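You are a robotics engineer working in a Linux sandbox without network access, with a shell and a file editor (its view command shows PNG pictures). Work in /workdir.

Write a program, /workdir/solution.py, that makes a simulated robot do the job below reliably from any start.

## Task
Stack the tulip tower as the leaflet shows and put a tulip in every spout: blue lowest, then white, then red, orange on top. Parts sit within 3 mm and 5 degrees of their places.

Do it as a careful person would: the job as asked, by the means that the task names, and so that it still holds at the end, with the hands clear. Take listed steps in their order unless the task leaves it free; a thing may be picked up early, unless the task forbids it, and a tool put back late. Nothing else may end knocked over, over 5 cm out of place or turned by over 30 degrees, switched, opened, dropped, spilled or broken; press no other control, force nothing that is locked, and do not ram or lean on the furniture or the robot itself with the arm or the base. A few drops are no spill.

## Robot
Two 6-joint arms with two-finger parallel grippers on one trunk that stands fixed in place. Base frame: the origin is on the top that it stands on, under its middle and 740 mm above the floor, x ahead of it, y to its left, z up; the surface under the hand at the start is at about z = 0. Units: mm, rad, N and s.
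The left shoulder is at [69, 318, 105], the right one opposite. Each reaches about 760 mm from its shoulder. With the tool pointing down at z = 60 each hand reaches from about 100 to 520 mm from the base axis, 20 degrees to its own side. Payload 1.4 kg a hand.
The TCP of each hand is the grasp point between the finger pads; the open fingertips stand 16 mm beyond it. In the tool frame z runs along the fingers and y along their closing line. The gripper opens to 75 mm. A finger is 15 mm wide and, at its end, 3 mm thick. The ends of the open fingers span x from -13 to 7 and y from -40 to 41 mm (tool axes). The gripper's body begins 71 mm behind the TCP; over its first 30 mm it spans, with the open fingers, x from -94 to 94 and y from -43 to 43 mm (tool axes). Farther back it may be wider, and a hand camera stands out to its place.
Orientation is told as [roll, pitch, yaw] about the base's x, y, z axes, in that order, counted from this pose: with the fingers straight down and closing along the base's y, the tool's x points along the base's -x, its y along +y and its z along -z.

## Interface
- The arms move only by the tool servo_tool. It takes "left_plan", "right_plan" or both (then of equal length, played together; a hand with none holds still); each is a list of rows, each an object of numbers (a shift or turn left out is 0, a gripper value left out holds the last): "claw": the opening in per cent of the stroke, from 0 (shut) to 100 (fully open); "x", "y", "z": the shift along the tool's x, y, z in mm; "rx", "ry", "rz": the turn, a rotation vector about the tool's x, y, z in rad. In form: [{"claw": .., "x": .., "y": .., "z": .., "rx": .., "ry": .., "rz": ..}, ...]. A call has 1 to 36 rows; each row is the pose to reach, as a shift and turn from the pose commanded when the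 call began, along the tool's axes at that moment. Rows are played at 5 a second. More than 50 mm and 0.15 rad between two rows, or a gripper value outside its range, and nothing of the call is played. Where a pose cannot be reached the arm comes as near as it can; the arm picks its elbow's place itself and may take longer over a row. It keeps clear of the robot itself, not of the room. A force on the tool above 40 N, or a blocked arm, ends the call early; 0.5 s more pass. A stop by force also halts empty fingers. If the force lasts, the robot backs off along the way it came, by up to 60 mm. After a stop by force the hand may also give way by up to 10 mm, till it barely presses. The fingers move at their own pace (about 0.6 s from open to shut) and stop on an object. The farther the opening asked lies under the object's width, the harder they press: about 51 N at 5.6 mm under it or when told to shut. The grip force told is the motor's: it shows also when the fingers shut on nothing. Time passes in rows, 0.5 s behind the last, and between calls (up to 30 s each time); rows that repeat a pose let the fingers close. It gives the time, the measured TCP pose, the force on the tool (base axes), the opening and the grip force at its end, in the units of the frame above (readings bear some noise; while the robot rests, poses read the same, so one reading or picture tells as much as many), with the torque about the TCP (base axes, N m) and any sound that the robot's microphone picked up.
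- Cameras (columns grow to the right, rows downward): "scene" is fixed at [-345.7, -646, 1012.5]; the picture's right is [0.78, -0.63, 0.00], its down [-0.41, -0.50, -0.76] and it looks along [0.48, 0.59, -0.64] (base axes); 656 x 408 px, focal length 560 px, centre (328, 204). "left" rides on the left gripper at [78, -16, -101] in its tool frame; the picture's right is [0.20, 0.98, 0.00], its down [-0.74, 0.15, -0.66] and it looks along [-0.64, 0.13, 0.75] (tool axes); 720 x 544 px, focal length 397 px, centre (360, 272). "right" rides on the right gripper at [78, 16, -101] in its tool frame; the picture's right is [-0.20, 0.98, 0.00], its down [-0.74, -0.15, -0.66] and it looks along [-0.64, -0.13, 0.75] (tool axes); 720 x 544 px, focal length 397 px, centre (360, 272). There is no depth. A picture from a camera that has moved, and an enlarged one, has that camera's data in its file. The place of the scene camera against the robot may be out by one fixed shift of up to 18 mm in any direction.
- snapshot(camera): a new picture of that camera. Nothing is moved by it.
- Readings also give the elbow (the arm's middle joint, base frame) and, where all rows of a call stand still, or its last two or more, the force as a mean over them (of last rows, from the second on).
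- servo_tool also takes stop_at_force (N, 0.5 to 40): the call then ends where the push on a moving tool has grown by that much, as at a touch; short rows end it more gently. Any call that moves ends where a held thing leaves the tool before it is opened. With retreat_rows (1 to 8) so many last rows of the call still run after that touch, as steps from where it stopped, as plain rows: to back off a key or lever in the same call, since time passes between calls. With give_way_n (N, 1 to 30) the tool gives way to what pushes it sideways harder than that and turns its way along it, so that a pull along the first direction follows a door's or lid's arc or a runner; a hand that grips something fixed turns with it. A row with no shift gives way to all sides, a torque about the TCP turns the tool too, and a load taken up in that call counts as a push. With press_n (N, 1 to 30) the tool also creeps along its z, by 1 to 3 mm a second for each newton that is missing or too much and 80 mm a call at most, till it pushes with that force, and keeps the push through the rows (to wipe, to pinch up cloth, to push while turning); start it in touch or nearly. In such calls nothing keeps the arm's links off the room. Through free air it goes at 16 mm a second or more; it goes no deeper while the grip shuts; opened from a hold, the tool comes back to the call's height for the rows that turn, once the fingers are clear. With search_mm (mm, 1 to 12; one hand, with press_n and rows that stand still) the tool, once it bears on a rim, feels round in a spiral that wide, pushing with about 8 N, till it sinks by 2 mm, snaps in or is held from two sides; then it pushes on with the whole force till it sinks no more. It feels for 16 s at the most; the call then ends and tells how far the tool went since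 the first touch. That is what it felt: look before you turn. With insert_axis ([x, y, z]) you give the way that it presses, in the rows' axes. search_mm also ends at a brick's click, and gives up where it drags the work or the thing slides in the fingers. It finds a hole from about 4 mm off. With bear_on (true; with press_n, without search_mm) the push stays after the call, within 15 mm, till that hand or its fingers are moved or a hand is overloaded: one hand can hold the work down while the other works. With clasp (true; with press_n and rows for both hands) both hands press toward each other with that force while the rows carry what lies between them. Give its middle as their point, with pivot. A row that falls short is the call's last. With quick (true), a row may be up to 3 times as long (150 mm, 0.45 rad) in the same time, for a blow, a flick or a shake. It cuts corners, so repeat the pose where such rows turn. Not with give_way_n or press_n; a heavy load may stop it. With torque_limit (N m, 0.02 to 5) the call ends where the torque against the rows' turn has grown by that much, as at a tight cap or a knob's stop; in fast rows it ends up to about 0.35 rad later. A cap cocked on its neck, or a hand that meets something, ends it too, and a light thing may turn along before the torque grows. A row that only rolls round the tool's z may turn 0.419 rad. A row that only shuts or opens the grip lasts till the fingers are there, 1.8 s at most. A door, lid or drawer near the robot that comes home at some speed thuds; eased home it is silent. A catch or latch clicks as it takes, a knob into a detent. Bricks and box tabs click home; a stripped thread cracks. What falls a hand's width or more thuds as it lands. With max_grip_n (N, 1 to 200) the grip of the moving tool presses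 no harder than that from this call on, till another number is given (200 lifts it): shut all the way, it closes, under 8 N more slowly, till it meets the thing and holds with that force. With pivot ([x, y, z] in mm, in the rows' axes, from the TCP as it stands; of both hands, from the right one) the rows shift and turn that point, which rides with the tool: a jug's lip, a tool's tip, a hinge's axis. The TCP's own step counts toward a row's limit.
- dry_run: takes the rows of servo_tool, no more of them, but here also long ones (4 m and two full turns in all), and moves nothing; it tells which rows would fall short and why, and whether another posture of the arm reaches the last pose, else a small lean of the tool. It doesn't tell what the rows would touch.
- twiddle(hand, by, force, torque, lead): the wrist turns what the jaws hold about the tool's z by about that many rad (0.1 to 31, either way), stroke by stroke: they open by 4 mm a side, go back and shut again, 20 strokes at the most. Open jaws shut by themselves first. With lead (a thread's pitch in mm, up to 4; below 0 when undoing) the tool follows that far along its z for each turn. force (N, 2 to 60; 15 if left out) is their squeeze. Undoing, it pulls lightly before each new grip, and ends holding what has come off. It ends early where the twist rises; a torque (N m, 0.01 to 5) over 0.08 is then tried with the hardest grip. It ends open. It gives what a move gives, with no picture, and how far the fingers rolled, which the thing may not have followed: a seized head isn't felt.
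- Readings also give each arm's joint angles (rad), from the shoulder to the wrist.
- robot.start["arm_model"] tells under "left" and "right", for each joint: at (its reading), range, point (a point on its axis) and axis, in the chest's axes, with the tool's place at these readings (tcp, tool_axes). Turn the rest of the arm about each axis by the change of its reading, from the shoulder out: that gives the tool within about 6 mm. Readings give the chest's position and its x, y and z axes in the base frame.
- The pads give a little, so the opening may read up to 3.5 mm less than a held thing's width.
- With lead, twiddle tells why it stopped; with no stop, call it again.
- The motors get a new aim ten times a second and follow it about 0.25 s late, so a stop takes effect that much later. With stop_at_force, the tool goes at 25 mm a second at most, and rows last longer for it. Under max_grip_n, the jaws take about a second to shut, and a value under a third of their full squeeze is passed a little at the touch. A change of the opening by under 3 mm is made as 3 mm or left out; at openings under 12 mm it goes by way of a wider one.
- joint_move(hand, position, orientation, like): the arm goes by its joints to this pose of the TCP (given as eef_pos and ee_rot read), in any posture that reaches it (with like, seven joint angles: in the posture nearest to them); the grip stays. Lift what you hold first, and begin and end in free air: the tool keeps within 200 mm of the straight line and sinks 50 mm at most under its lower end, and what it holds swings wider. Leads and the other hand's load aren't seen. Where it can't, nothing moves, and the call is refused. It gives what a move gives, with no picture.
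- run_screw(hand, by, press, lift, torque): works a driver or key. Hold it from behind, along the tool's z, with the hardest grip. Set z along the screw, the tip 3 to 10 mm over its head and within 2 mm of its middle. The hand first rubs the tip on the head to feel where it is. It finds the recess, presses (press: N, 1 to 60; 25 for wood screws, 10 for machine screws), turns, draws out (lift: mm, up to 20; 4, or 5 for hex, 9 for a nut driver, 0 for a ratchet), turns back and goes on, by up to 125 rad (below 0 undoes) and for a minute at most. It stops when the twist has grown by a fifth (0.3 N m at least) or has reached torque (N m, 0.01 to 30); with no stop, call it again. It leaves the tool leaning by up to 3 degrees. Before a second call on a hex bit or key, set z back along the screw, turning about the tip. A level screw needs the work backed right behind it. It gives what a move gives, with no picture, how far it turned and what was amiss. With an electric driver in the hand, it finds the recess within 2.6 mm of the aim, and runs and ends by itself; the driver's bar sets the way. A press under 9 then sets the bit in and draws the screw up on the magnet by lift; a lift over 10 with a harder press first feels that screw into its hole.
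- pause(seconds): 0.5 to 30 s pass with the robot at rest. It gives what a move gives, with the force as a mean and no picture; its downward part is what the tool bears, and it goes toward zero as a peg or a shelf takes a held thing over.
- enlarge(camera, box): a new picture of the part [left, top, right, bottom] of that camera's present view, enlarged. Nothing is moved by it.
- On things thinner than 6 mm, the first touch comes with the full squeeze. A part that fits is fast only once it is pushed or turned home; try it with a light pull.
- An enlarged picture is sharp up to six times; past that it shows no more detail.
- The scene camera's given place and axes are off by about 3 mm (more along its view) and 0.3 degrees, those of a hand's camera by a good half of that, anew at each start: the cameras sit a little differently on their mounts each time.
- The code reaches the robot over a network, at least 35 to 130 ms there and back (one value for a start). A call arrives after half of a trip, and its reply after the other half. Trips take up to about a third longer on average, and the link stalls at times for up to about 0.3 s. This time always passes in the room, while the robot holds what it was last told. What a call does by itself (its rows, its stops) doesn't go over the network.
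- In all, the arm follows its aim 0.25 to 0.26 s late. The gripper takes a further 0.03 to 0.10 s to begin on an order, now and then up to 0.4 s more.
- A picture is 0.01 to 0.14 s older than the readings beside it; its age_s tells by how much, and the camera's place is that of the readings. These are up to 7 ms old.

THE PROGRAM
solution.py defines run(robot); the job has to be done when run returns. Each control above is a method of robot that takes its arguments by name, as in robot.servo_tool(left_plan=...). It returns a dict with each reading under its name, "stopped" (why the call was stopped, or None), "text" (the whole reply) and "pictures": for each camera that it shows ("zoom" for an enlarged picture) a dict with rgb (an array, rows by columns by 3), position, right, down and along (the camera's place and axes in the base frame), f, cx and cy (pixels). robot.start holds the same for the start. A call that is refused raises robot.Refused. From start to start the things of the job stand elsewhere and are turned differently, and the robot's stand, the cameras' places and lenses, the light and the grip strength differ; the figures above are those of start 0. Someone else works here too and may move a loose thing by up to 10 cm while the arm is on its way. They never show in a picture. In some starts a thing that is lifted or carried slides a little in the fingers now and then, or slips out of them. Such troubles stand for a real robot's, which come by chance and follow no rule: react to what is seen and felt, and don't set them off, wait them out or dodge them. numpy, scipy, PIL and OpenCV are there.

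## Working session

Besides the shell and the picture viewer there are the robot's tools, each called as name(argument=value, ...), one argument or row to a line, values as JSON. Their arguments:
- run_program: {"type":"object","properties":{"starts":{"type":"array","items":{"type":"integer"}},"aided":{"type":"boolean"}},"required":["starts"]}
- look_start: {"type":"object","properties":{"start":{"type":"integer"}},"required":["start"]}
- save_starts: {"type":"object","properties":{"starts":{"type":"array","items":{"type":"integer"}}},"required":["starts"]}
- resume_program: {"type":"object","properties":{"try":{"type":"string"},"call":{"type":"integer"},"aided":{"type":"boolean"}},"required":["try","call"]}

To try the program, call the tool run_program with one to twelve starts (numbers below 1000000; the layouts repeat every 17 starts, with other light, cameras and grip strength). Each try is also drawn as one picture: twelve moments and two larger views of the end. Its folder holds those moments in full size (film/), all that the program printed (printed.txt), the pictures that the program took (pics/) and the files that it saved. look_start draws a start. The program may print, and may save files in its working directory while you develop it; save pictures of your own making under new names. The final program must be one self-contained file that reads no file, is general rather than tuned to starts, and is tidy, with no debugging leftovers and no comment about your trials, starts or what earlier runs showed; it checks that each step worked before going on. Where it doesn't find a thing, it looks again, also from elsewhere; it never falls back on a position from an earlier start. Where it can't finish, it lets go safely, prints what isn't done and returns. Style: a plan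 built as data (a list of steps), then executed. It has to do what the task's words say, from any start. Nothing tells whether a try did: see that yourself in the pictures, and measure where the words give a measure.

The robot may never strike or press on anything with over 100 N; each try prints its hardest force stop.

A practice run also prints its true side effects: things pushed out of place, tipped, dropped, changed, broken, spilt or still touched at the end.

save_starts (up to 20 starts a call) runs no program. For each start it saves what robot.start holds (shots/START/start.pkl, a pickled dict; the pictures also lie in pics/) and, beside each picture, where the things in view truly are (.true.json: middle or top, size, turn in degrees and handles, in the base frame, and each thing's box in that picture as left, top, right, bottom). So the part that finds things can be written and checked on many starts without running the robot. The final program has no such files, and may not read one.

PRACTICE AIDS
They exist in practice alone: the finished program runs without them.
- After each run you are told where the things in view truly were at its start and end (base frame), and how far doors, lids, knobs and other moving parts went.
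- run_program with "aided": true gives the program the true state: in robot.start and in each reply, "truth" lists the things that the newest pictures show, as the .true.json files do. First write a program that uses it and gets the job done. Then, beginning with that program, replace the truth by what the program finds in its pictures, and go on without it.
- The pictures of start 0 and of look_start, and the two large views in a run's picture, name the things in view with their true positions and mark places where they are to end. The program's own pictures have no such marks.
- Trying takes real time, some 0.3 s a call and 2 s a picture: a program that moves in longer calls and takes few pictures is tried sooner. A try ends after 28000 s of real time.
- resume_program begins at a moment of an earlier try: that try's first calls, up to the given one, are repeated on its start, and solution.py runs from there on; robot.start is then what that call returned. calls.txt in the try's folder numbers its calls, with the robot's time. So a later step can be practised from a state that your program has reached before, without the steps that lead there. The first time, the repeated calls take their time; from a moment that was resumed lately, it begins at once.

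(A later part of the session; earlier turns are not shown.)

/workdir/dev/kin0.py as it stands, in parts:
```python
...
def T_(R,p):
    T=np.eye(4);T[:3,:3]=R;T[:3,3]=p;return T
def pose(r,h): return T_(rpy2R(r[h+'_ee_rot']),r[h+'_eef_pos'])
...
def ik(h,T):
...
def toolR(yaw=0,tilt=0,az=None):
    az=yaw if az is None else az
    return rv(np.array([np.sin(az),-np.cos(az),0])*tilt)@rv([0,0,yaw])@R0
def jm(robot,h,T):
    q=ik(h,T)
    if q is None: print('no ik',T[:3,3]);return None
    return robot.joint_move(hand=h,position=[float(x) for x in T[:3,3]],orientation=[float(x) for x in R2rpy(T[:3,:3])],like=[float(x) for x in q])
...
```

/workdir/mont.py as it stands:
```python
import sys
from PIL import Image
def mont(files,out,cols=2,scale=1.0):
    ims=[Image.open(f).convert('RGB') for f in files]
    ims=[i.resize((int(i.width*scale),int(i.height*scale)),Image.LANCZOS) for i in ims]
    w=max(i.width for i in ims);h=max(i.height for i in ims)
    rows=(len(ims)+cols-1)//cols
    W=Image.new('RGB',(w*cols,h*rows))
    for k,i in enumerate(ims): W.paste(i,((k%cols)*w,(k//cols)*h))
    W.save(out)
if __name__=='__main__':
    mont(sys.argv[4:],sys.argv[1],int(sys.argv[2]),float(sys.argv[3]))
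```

run_program(
  starts=[0],
)

```text
start 0: the program ran to its end; ended at 54 s after 63 calls; force stops 0; side effects: none; picture: runs/007_start0/film.png
truly, at the start (base frame, mm): large tower tier middle [140.0, 34.0, 29.0], turned -172.0 degrees; medium tower tier middle [432.0, 218.0, 29.0], turned -9.0 degrees; small tower tier middle [513.0, 347.0, 29.0], turned -11.0 degrees; tower spire middle [331.0, 260.0, 35.0], turned 34.0 degrees; blue wooden tulip middle [198.0, 406.0, 66.0], turned -60.0 degrees; blue wooden tulip middle [273.0, -85.0, 66.0], turned -77.0 degrees; blue wooden tulip middle [301.0, 412.0, 66.0], turned -60.0 degrees; blue wooden tulip middle [238.0, -140.0, 66.0], turned -77.0 degrees; white wooden tulip middle [261.0, 389.0, 66.0], turned -60.0 degrees; white wooden tulip middle [183.0, -105.0, 66.0], turned -77.0 degrees; white wooden tulip middle [318.0, 475.0, 66.0], turned -60.0 degrees; white wooden tulip middle [328.0, -119.0, 66.0], turned -77.0 degrees; red wooden tulip middle [278.0, 452.0, 66.0], turned -60.0 degrees; red wooden tulip middle [189.0, -151.0, 66.0], turned -77.0 degrees; red wooden tulip middle [341.0, 435.0, 66.0], turned -60.0 degrees; red wooden tulip middle [228.0, -95.0, 66.0], turned -77.0 degrees
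truly, at the end (base frame, mm): large tower tier middle [140.0, 34.0, 29.0], turned -172.0 degrees; medium tower tier middle [432.0, 218.0, 29.0], turned -9.0 degrees; small tower tier middle [513.0, 347.0, 29.0], turned -11.0 degrees; tower spire middle [331.0, 260.0, 35.0], turned 34.0 degrees; blue wooden tulip middle [273.0, -85.0, 66.0], turned -77.0 degrees; blue wooden tulip middle [301.0, 412.0, 66.0], turned -60.0 degrees; blue wooden tulip middle [238.0, -140.0, 66.0], turned -77.0 degrees; white wooden tulip middle [261.0, 389.0, 66.0], turned -60.0 degrees; white wooden tulip middle [183.0, -105.0, 66.0], turned -77.0 degrees; white wooden tulip middle [328.0, -119.0, 66.0], turned -77.0 degrees; red wooden tulip middle [341.0, 435.0, 66.0], turned -60.0 degrees; orange wooden tulip middle [313.0, -75.0, 66.0], turned -77.0 degrees; yellow wooden tulip middle [283.0, -129.0, 66.0], turned -77.0 degrees; beech tulip holder middle [253.0, -113.0, 16.0], turned -77.0 degrees; tulip tower plinth middle [290.0, 150.0, 30.0], turned -90.0 degrees; tulip tower leaflet middle [625.0, 33.0, 133.0], turned -88.0 degrees
[-9.7,  1. ,  9.2]), array([ 2.62,  2.18, -2.02]))
er_gap: 75.0
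right_gripper_force: 0.0
right_joint angles: [0.01, 0.45, 0.0, 1.286, 1.424, 1.559, 0.014]
right_elbow: [194.8, -298.9, 343.0]
left joints allow a turn about the tool's z of: [1.92, -2.443]
chest position: [0.0, 0.0, 104.8]
chest axes: [[1.0, 0.0, 0.0], [0.0, 1.0, 0.0], [0.0, 0.0, 1.0]] dict_keys([]) 1.7961163520812988
(array([-5.7, -0.5,  4.2]), array([0.87, 0.8 , 0.29]))
left hand would fall short: row 2 (row 2: joint 4 at its end (1 is at the shoulder); short by 397.0 mm and 0.0 rad; no clear posture reaches the last pose from here) dict_keys(['stopped', 'text', 'left hand would fall short', 'pictures'])
dict_keys([]) 2.8266146183013916
(array([-5.6, -0.6,  4.2]), array([0.8 , 0.74, 0.23]))
taken dict_keys(['left']) dict_keys(['stopped', 'text', 'taken', 'pictures']) 4.870574235916138
4.00 times; it has an f, cx and cy of its own dict_keys(['zoom']) dict_keys(['stopped', 'text', '4.00 times; it has an f, cx and cy of its own', 'pictures']) 5.995467662811279
[350, 130, 130] (array([-0.4,  1.3, -5.4]), array([-0.16,  0.46, -0.19])) [-1.0, 2.5, -2.1] 8.0 12.288371801376343
[330, 150, 110] (array([-1.3,  0.7, -4.6]), array([0.92, 0.03, 0.63])) [-2.2, 0.2, -1.2] 12.1 17.434706449508667
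[300, 110, 120] (array([-1.8, -0.5, -0.9]), array([ 0.09,  1.08, -0.51])) [1.2, -1.3, 1.1] 16.5 23.94224190711975
no ik [330. 190. 240.]
[330, 190, 120] (array([-1.8, -3.5,  5.7]), array([-0.67, -0.26, -1.27])) [-0.3, -1.4, 1.1] 20.1 28.248130559921265
no ik [330. 190. 240.]
[470, 218, 110] (array([-1.3, -0.9, -4.8]), array([0.44, 0.15, 0.21])) [-3.3, 0.4, -2.9] 23.4 32.684815406799316
[460, 248, 110] (array([-1.3,  2.9, -2.9]), array([0.75, 0.78, 0.68])) [2.5, 0.3, 1.0] 27.7 38.07036828994751
[361, 260, 120] (array([-1.4, -0.4, -3.9]), array([-0.72,  0.49,  0.58])) [-3.0, 1.0, -2.2] 32.1 42.783013105392456
[150, 4, 110] (array([-1.7,  0.7, -3.9]), array([ 0.22,  0.06, -0.92])) [-1.5, 1.6, -1.3] 36.9 49.131805181503296
[170, 24, 110] (array([ 1.5,  2.3, -0.8]), array([ 1.08, -0.21,  0.69])) [-0.3, -1.8, 0.4] 41.2 54.4885733127594
[320, 460, 190] (array([ 0.4,  0. , -4.2]), array([-0.6 , -0.27,  0.54])) [-1.7, -1.0, -2.7] 46.3 60.07874655723572
no ik [300. 390. 240.]
[300, 390, 180] (array([-3. ,  2.7, -3.4]), array([0.77, 0.5 , 1.2 ])) [-2.9, -0.4, -2.7] 49.6 65.54823708534241
no ik [300. 390. 240.]
[280, -130, 190] (array([-3.8, -3.3, -2. ]), array([-0.35,  0.05, -1.2 ])) [-1.6, 2.9, -3.5] 53.4 69.73805570602417
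```

```bash
cd /workdir; ls runs/007_start0/pics | grep png | tr '\n' ' '; python3 mont.py /tmp/a.png 3 0.85 $(ls runs/007_start0/pics/*_left.png | tail -12)
```

```text
000_left.png 000_right.png 000_scene.png 005_left.png 006_zoom.png 012_left.png 018_left.png 024_left.png 028_left.png 033_left.png 039_left.png 044_left.png 050_left.png 056_left.png 062_left.png 067_left.png 071_left.png 
```

View /tmp/a.png

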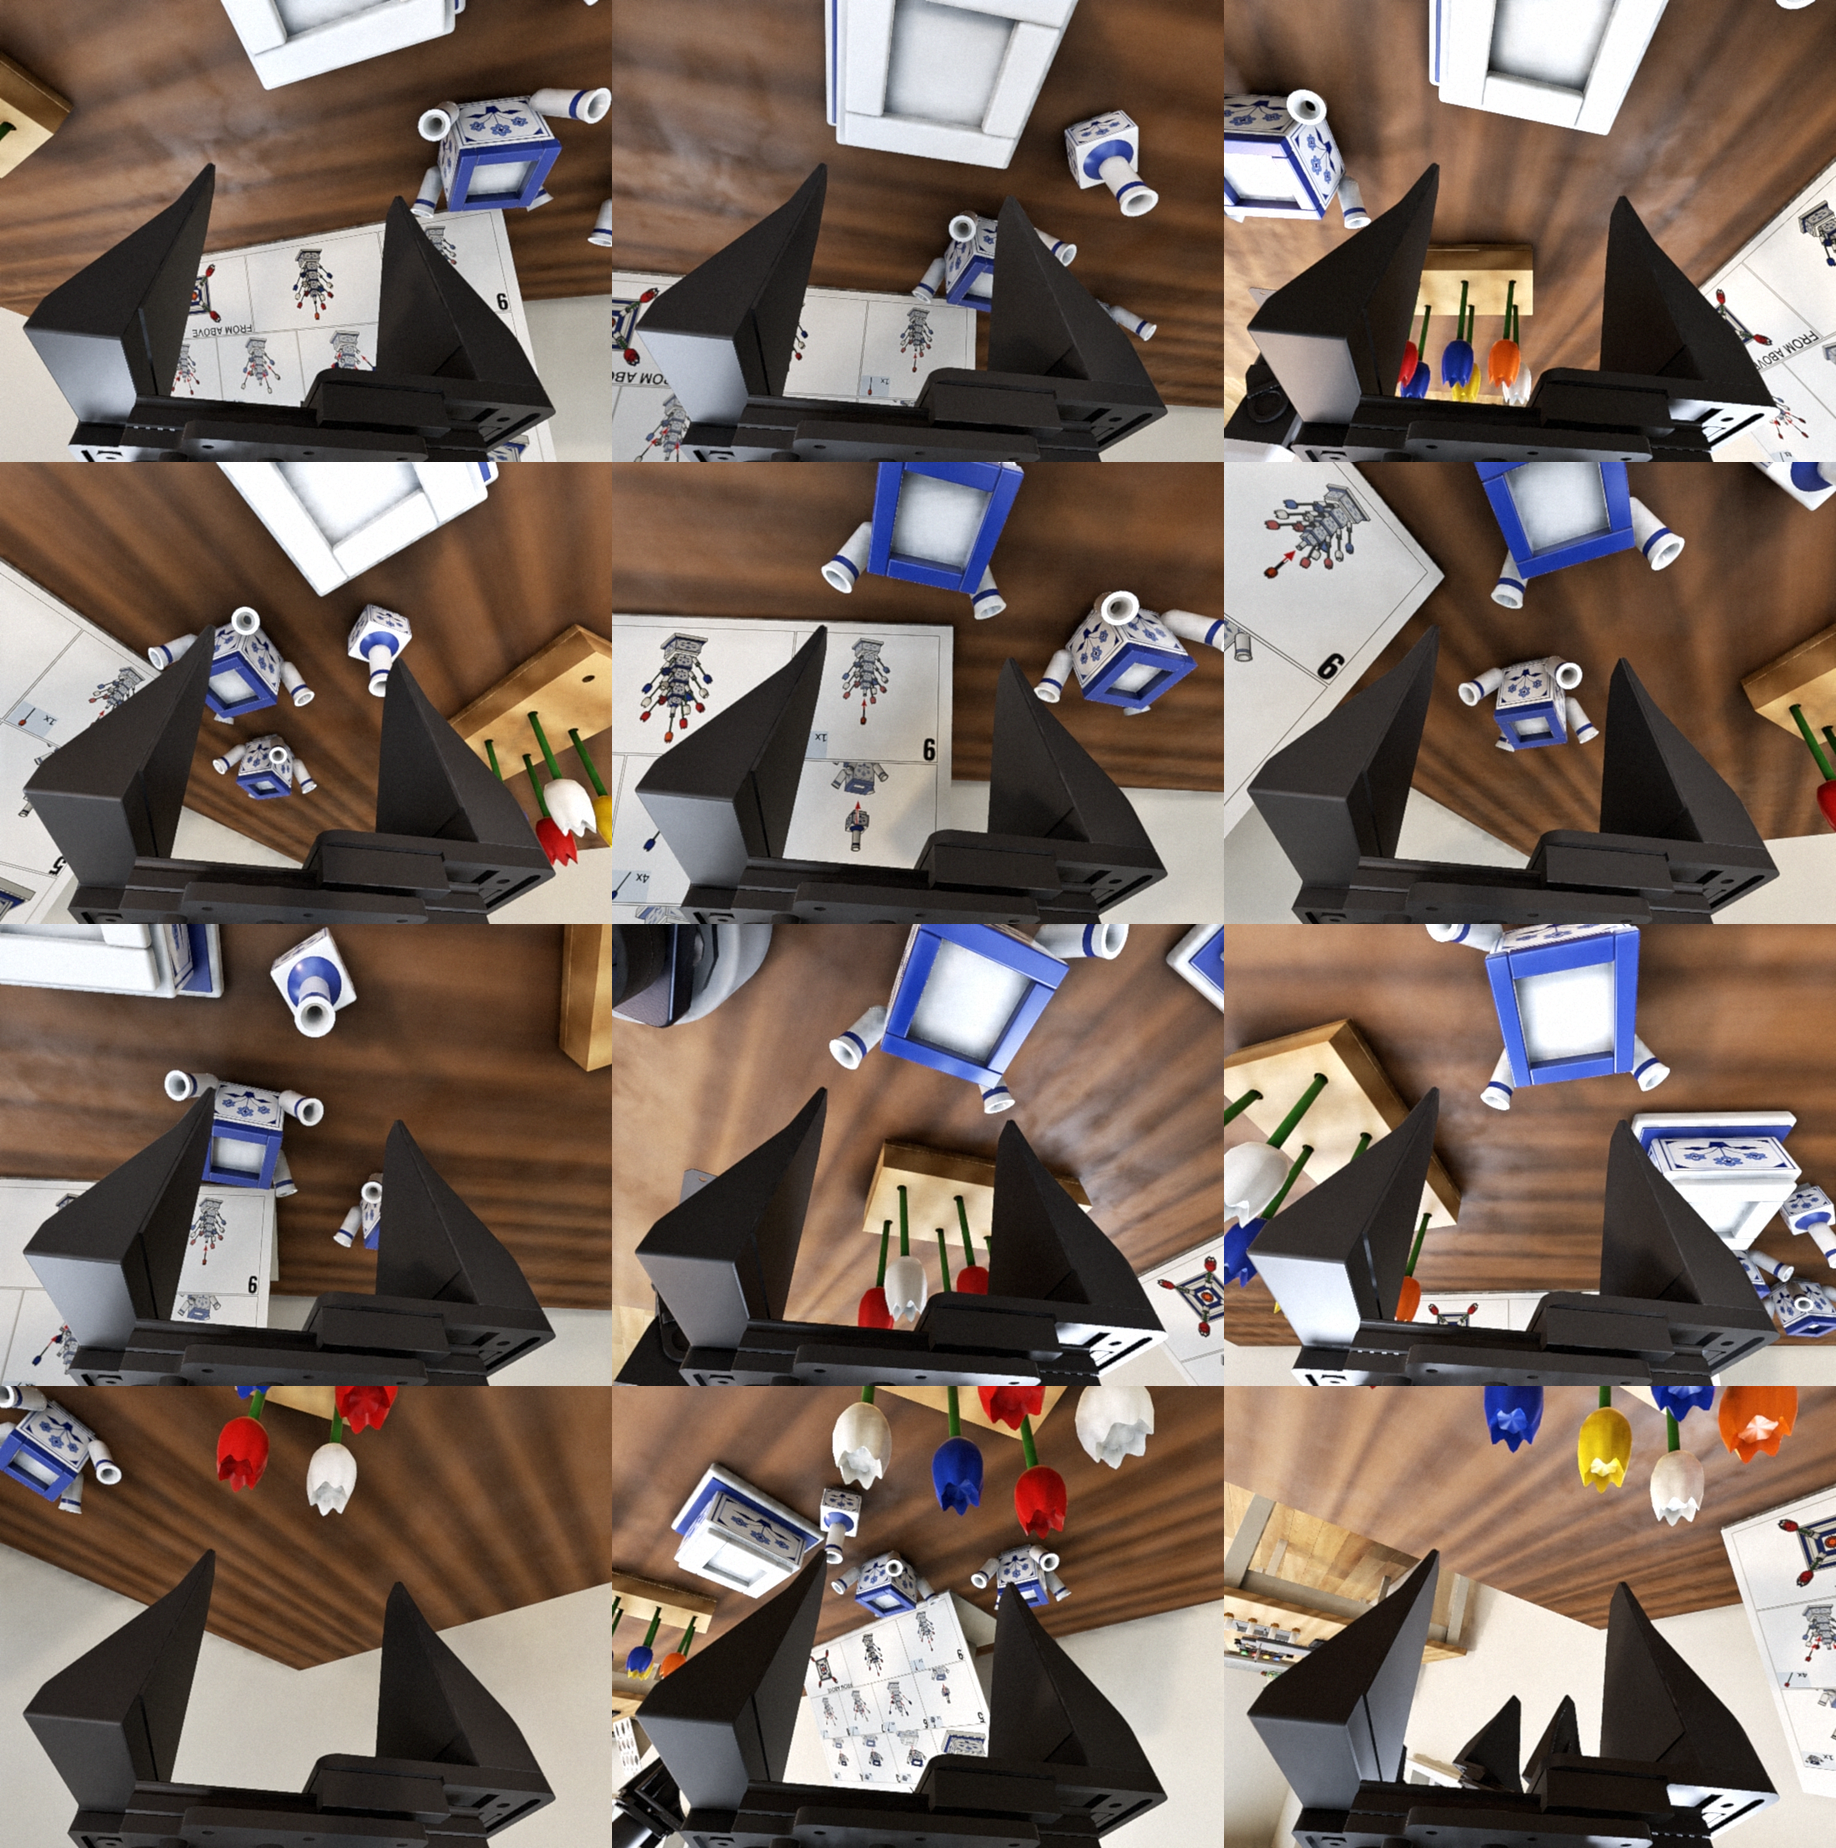

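```bash
cd /workdir/dev; cat >> kin0.py <<'E'
def unit(v): v=np.asarray(v,float);return v/np.linalg.norm(v)
def camT(p): return T_(np.array([p['right'],p['down'],p['along']]).T,p['position'])
def proj(p,X):
    c=(np.asarray(X,float)-p['position'])@np.array([p['right'],p['down'],p['along']]).T
    return c[...,:2]/c[...,2:]*p['f']+[p['cx'],p['cy']]
def mount(start,h): return np.linalg.inv(pose(start,h))@camT(start['pictures'][h])
def look(h,M,X,D,az,el):
    d=np.array([np.cos(az)*np.cos(el),np.sin(az)*np.cos(el),-np.sin(el)])
    a=np.radians(20);ax=M[:3,:3]@[0,-np.sin(a),np.cos(a)]
    R=Ro.align_vectors([d,[-np.sin(az),np.cos(az),0]],[ax,[0,1,0]],weights=[np.inf,1])[0].as_matrix()
    return T_(R,np.asarray(X)-D*d-R@M[:3,3])
def zoomon(robot,cam,pic,X,size):
    u=proj(pic,X);H,W=pic['rgb'].shape[:2];hh=max(size*pic['f']/np.linalg.norm(np.asarray(X)-pic['position'])/2,H/12);w=hh*W/H
    u=np.clip(u,[w,hh],[W-w,H-hh])
    return robot.enlarge(camera=cam,box=[int(u[0]-w),int(u[1]-hh),int(u[0]+w),int(u[1]+hh)])
E
cat kin0.py - > ../solution.py <<'E'
def run(robot):
    log=[];h='left';M=mount(robot.start,h);print(M,mount(robot.start,'right'))
    seen={}
    def note(r):
        for t in r.get('truth') or []:
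            if 'wooden' not in t['name']: seen[t['name'],tuple(t['centre'])]=t
    r=jm(robot,h,T_(toolR(.8,.6),[230,560,230]))
    sc=robot.start['pictures']['scene']
    obj={'plinth':([290,150,30],150),'large':([140,34,29],140),'medium':([432,218,29],130),'small':([513,347,29],120),'spire':([331,260,35],90),'rackL':([275,430,60],240),'rackR':([253,-113,60],240)}
    for n,(X,sz) in obj.items():
        z=zoomon(robot,'scene',sc,X,sz);log.append((n,'scene',None,z));note(z)
    for n,(X,sz) in obj.items():
        k=0
        base=np.arctan2(X[1]-300,X[0]-60)
        for daz,el in [(-.7,1.2),(0,1.4),(.7,1.1),(-.9,.6),(.9,.6),(0,.7),(-1.4,.8),(1.4,.8)]:
            T=look(h,M,X,260 if el>1 else 290,base+daz,el)
            if ik(h,T) is None or T[2,3]<140 or T[2,3]+(T[:3,:3]@M[:3,3])[2]<160 or T[0,3]>520: continue
            try: r=jm(robot,h,T)
            except robot.Refused as e: print(e);continue
            r=robot.pause(seconds=.5)
            pic=dict(zip(['right','down','along','position'],(pose(r,h)@M)[:3].T),f=397,cx=360,cy=272,rgb=np.zeros((544,720)))
            z=zoomon(robot,h,pic,X,sz*1.2);note(z)
            log.append((n,h,r,z));k+=1
        print(n,k)
    for t in seen.values(): print(t)
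    pickle.dump(log,open('log.pkl','wb'))
E
```

```text
(no output)
```

run_program(
  starts=[0],
  aided=true,
)

```text
start 0: the program ran to its end; ended at 58 s after 74 calls; force stops 0; side effects: none; picture: runs/008_start0/film.png
truly, at the start (base frame, mm): large tower tier middle [140.0, 34.0, 29.0], turned -172.0 degrees; medium tower tier middle [432.0, 218.0, 29.0], turned -9.0 degrees; small tower tier middle [513.0, 347.0, 29.0], turned -11.0 degrees; tower spire middle [331.0, 260.0, 35.0], turned 34.0 degrees; blue wooden tulip middle [198.0, 406.0, 66.0], turned -60.0 degrees; blue wooden tulip middle [273.0, -85.0, 66.0], turned -77.0 degrees; blue wooden tulip middle [301.0, 412.0, 66.0], turned -60.0 degrees; blue wooden tulip middle [238.0, -140.0, 66.0], turned -77.0 degrees; white wooden tulip middle [261.0, 389.0, 66.0], turned -60.0 degrees; white wooden tulip middle [183.0, -105.0, 66.0], turned -77.0 degrees; white wooden tulip middle [318.0, 475.0, 66.0], turned -60.0 degrees; white wooden tulip middle [328.0, -119.0, 66.0], turned -77.0 degrees; red wooden tulip middle [278.0, 452.0, 66.0], turned -60.0 degrees; red wooden tulip middle [189.0, -151.0, 66.0], turned -77.0 degrees; red wooden tulip middle [341.0, 435.0, 66.0], turned -60.0 degrees; red wooden tulip middle [228.0, -95.0, 66.0], turned -77.0 degrees
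truly, at the end (base frame, mm): large tower tier middle [140.0, 34.0, 29.0], turned -172.0 degrees; medium tower tier middle [432.0, 218.0, 29.0], turned -9.0 degrees; tower spire middle [331.0, 260.0, 35.0], turned 34.0 degrees; blue wooden tulip middle [198.0, 406.0, 66.0], turned -60.0 degrees; blue wooden tulip middle [273.0, -85.0, 66.0], turned -77.0 degrees; blue wooden tulip middle [301.0, 412.0, 66.0], turned -60.0 degrees; blue wooden tulip middle [238.0, -140.0, 66.0], turned -77.0 degrees; white wooden tulip middle [261.0, 389.0, 66.0], turned -60.0 degrees; white wooden tulip middle [183.0, -105.0, 66.0], turned -77.0 degrees; white wooden tulip middle [318.0, 475.0, 66.0], turned -60.0 degrees; white wooden tulip middle [328.0, -119.0, 66.0], turned -77.0 degrees; red wooden tulip middle [278.0, 452.0, 66.0], turned -60.0 degrees; red wooden tulip middle [189.0, -151.0, 66.0], turned -77.0 degrees; red wooden tulip middle [341.0, 435.0, 66.0], turned -60.0 degrees; red wooden tulip middle [228.0, -95.0, 66.0], turned -77.0 degrees; orange wooden tulip middle [313.0, -75.0, 66.0], turned -77.0 degrees
[[   0.205   -0.74    -0.641   77.996]
 [   0.979    0.154    0.135  -16.374]
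 [  -0.001   -0.655    0.756 -101.472]
 [   0.       0.       0.       1.   ]] [[  -0.202   -0.739   -0.643   77.579]
 [   0.979   -0.152   -0.133   15.483]
 [   0.001   -0.657    0.754 -100.715]
 [   0.       0.       0.       1.   ]]
plinth 4
large 4
medium 4
small 3
spire 3
rackL 2
rackR 2
{'name': 'large tower tier', 'centre': [140.0, 34.0, 29.0], 'size': [104.0, 104.0, 58.0], 'yaw': -172.0, 'tilt': 0, 'foot_top_z': [0.0, 58.0]}
{'name': 'medium tower tier', 'centre': [432.0, 218.0, 29.0], 'size': [96.0, 96.0, 58.0], 'yaw': -9.0, 'tilt': 0, 'foot_top_z': [0.0, 58.0]}
{'name': 'small tower tier', 'centre': [513.0, 347.0, 29.0], 'size': [88.0, 88.0, 58.0], 'yaw': -11.0, 'tilt': 0, 'foot_top_z': [0.0, 58.0]}
{'name': 'tower spire', 'centre': [331.0, 260.0, 35.0], 'size': [33.0, 33.0, 70.0], 'yaw': 34.0, 'tilt': 0, 'foot_top_z': [0.0, 70.0]}
```

```bash
cd /workdir; python3 -c "
import pickle
from PIL import Image
L=pickle.load(open('runs/008_start0/log.pkl','rb'))
for i,(n,c,r,z) in enumerate(L):
    p=z['pictures']['zoom'];Image.fromarray(p['rgb']).save(f'/tmp/v{i:02d}.png');print(i,n,c,round(p['f']),end='; ')
"; python3 mont.py /tmp/a.png 3 0.85 /tmp/v{07,08,09,10,11,12,13,14,22,23,24,26}.png
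```

```text
0 plinth scene 3363; 1 large scene 3342; 2 medium scene 3363; 3 small scene 3363; 4 spire scene 3363; 5 rackL scene 2659; 6 rackR scene 2113; 7 plinth left 796; 8 plinth left 882; 9 plinth left 882; 10 plinth left 885; 11 large left 841; 12 large left 944; 13 large left 943; 14 large left 950; 15 medium left 902; 16 medium left 1009; 17 medium left 1014; 18 medium left 1014; 19 small left 1108; 20 small left 1091; 21 small left 1087; 22 spire left 1293; 23 spire left 1469; 24 spire left 1479; 25 rackL left 489; 26 rackL left 555; 27 rackR left 554; 28 rackR left 550; 
```

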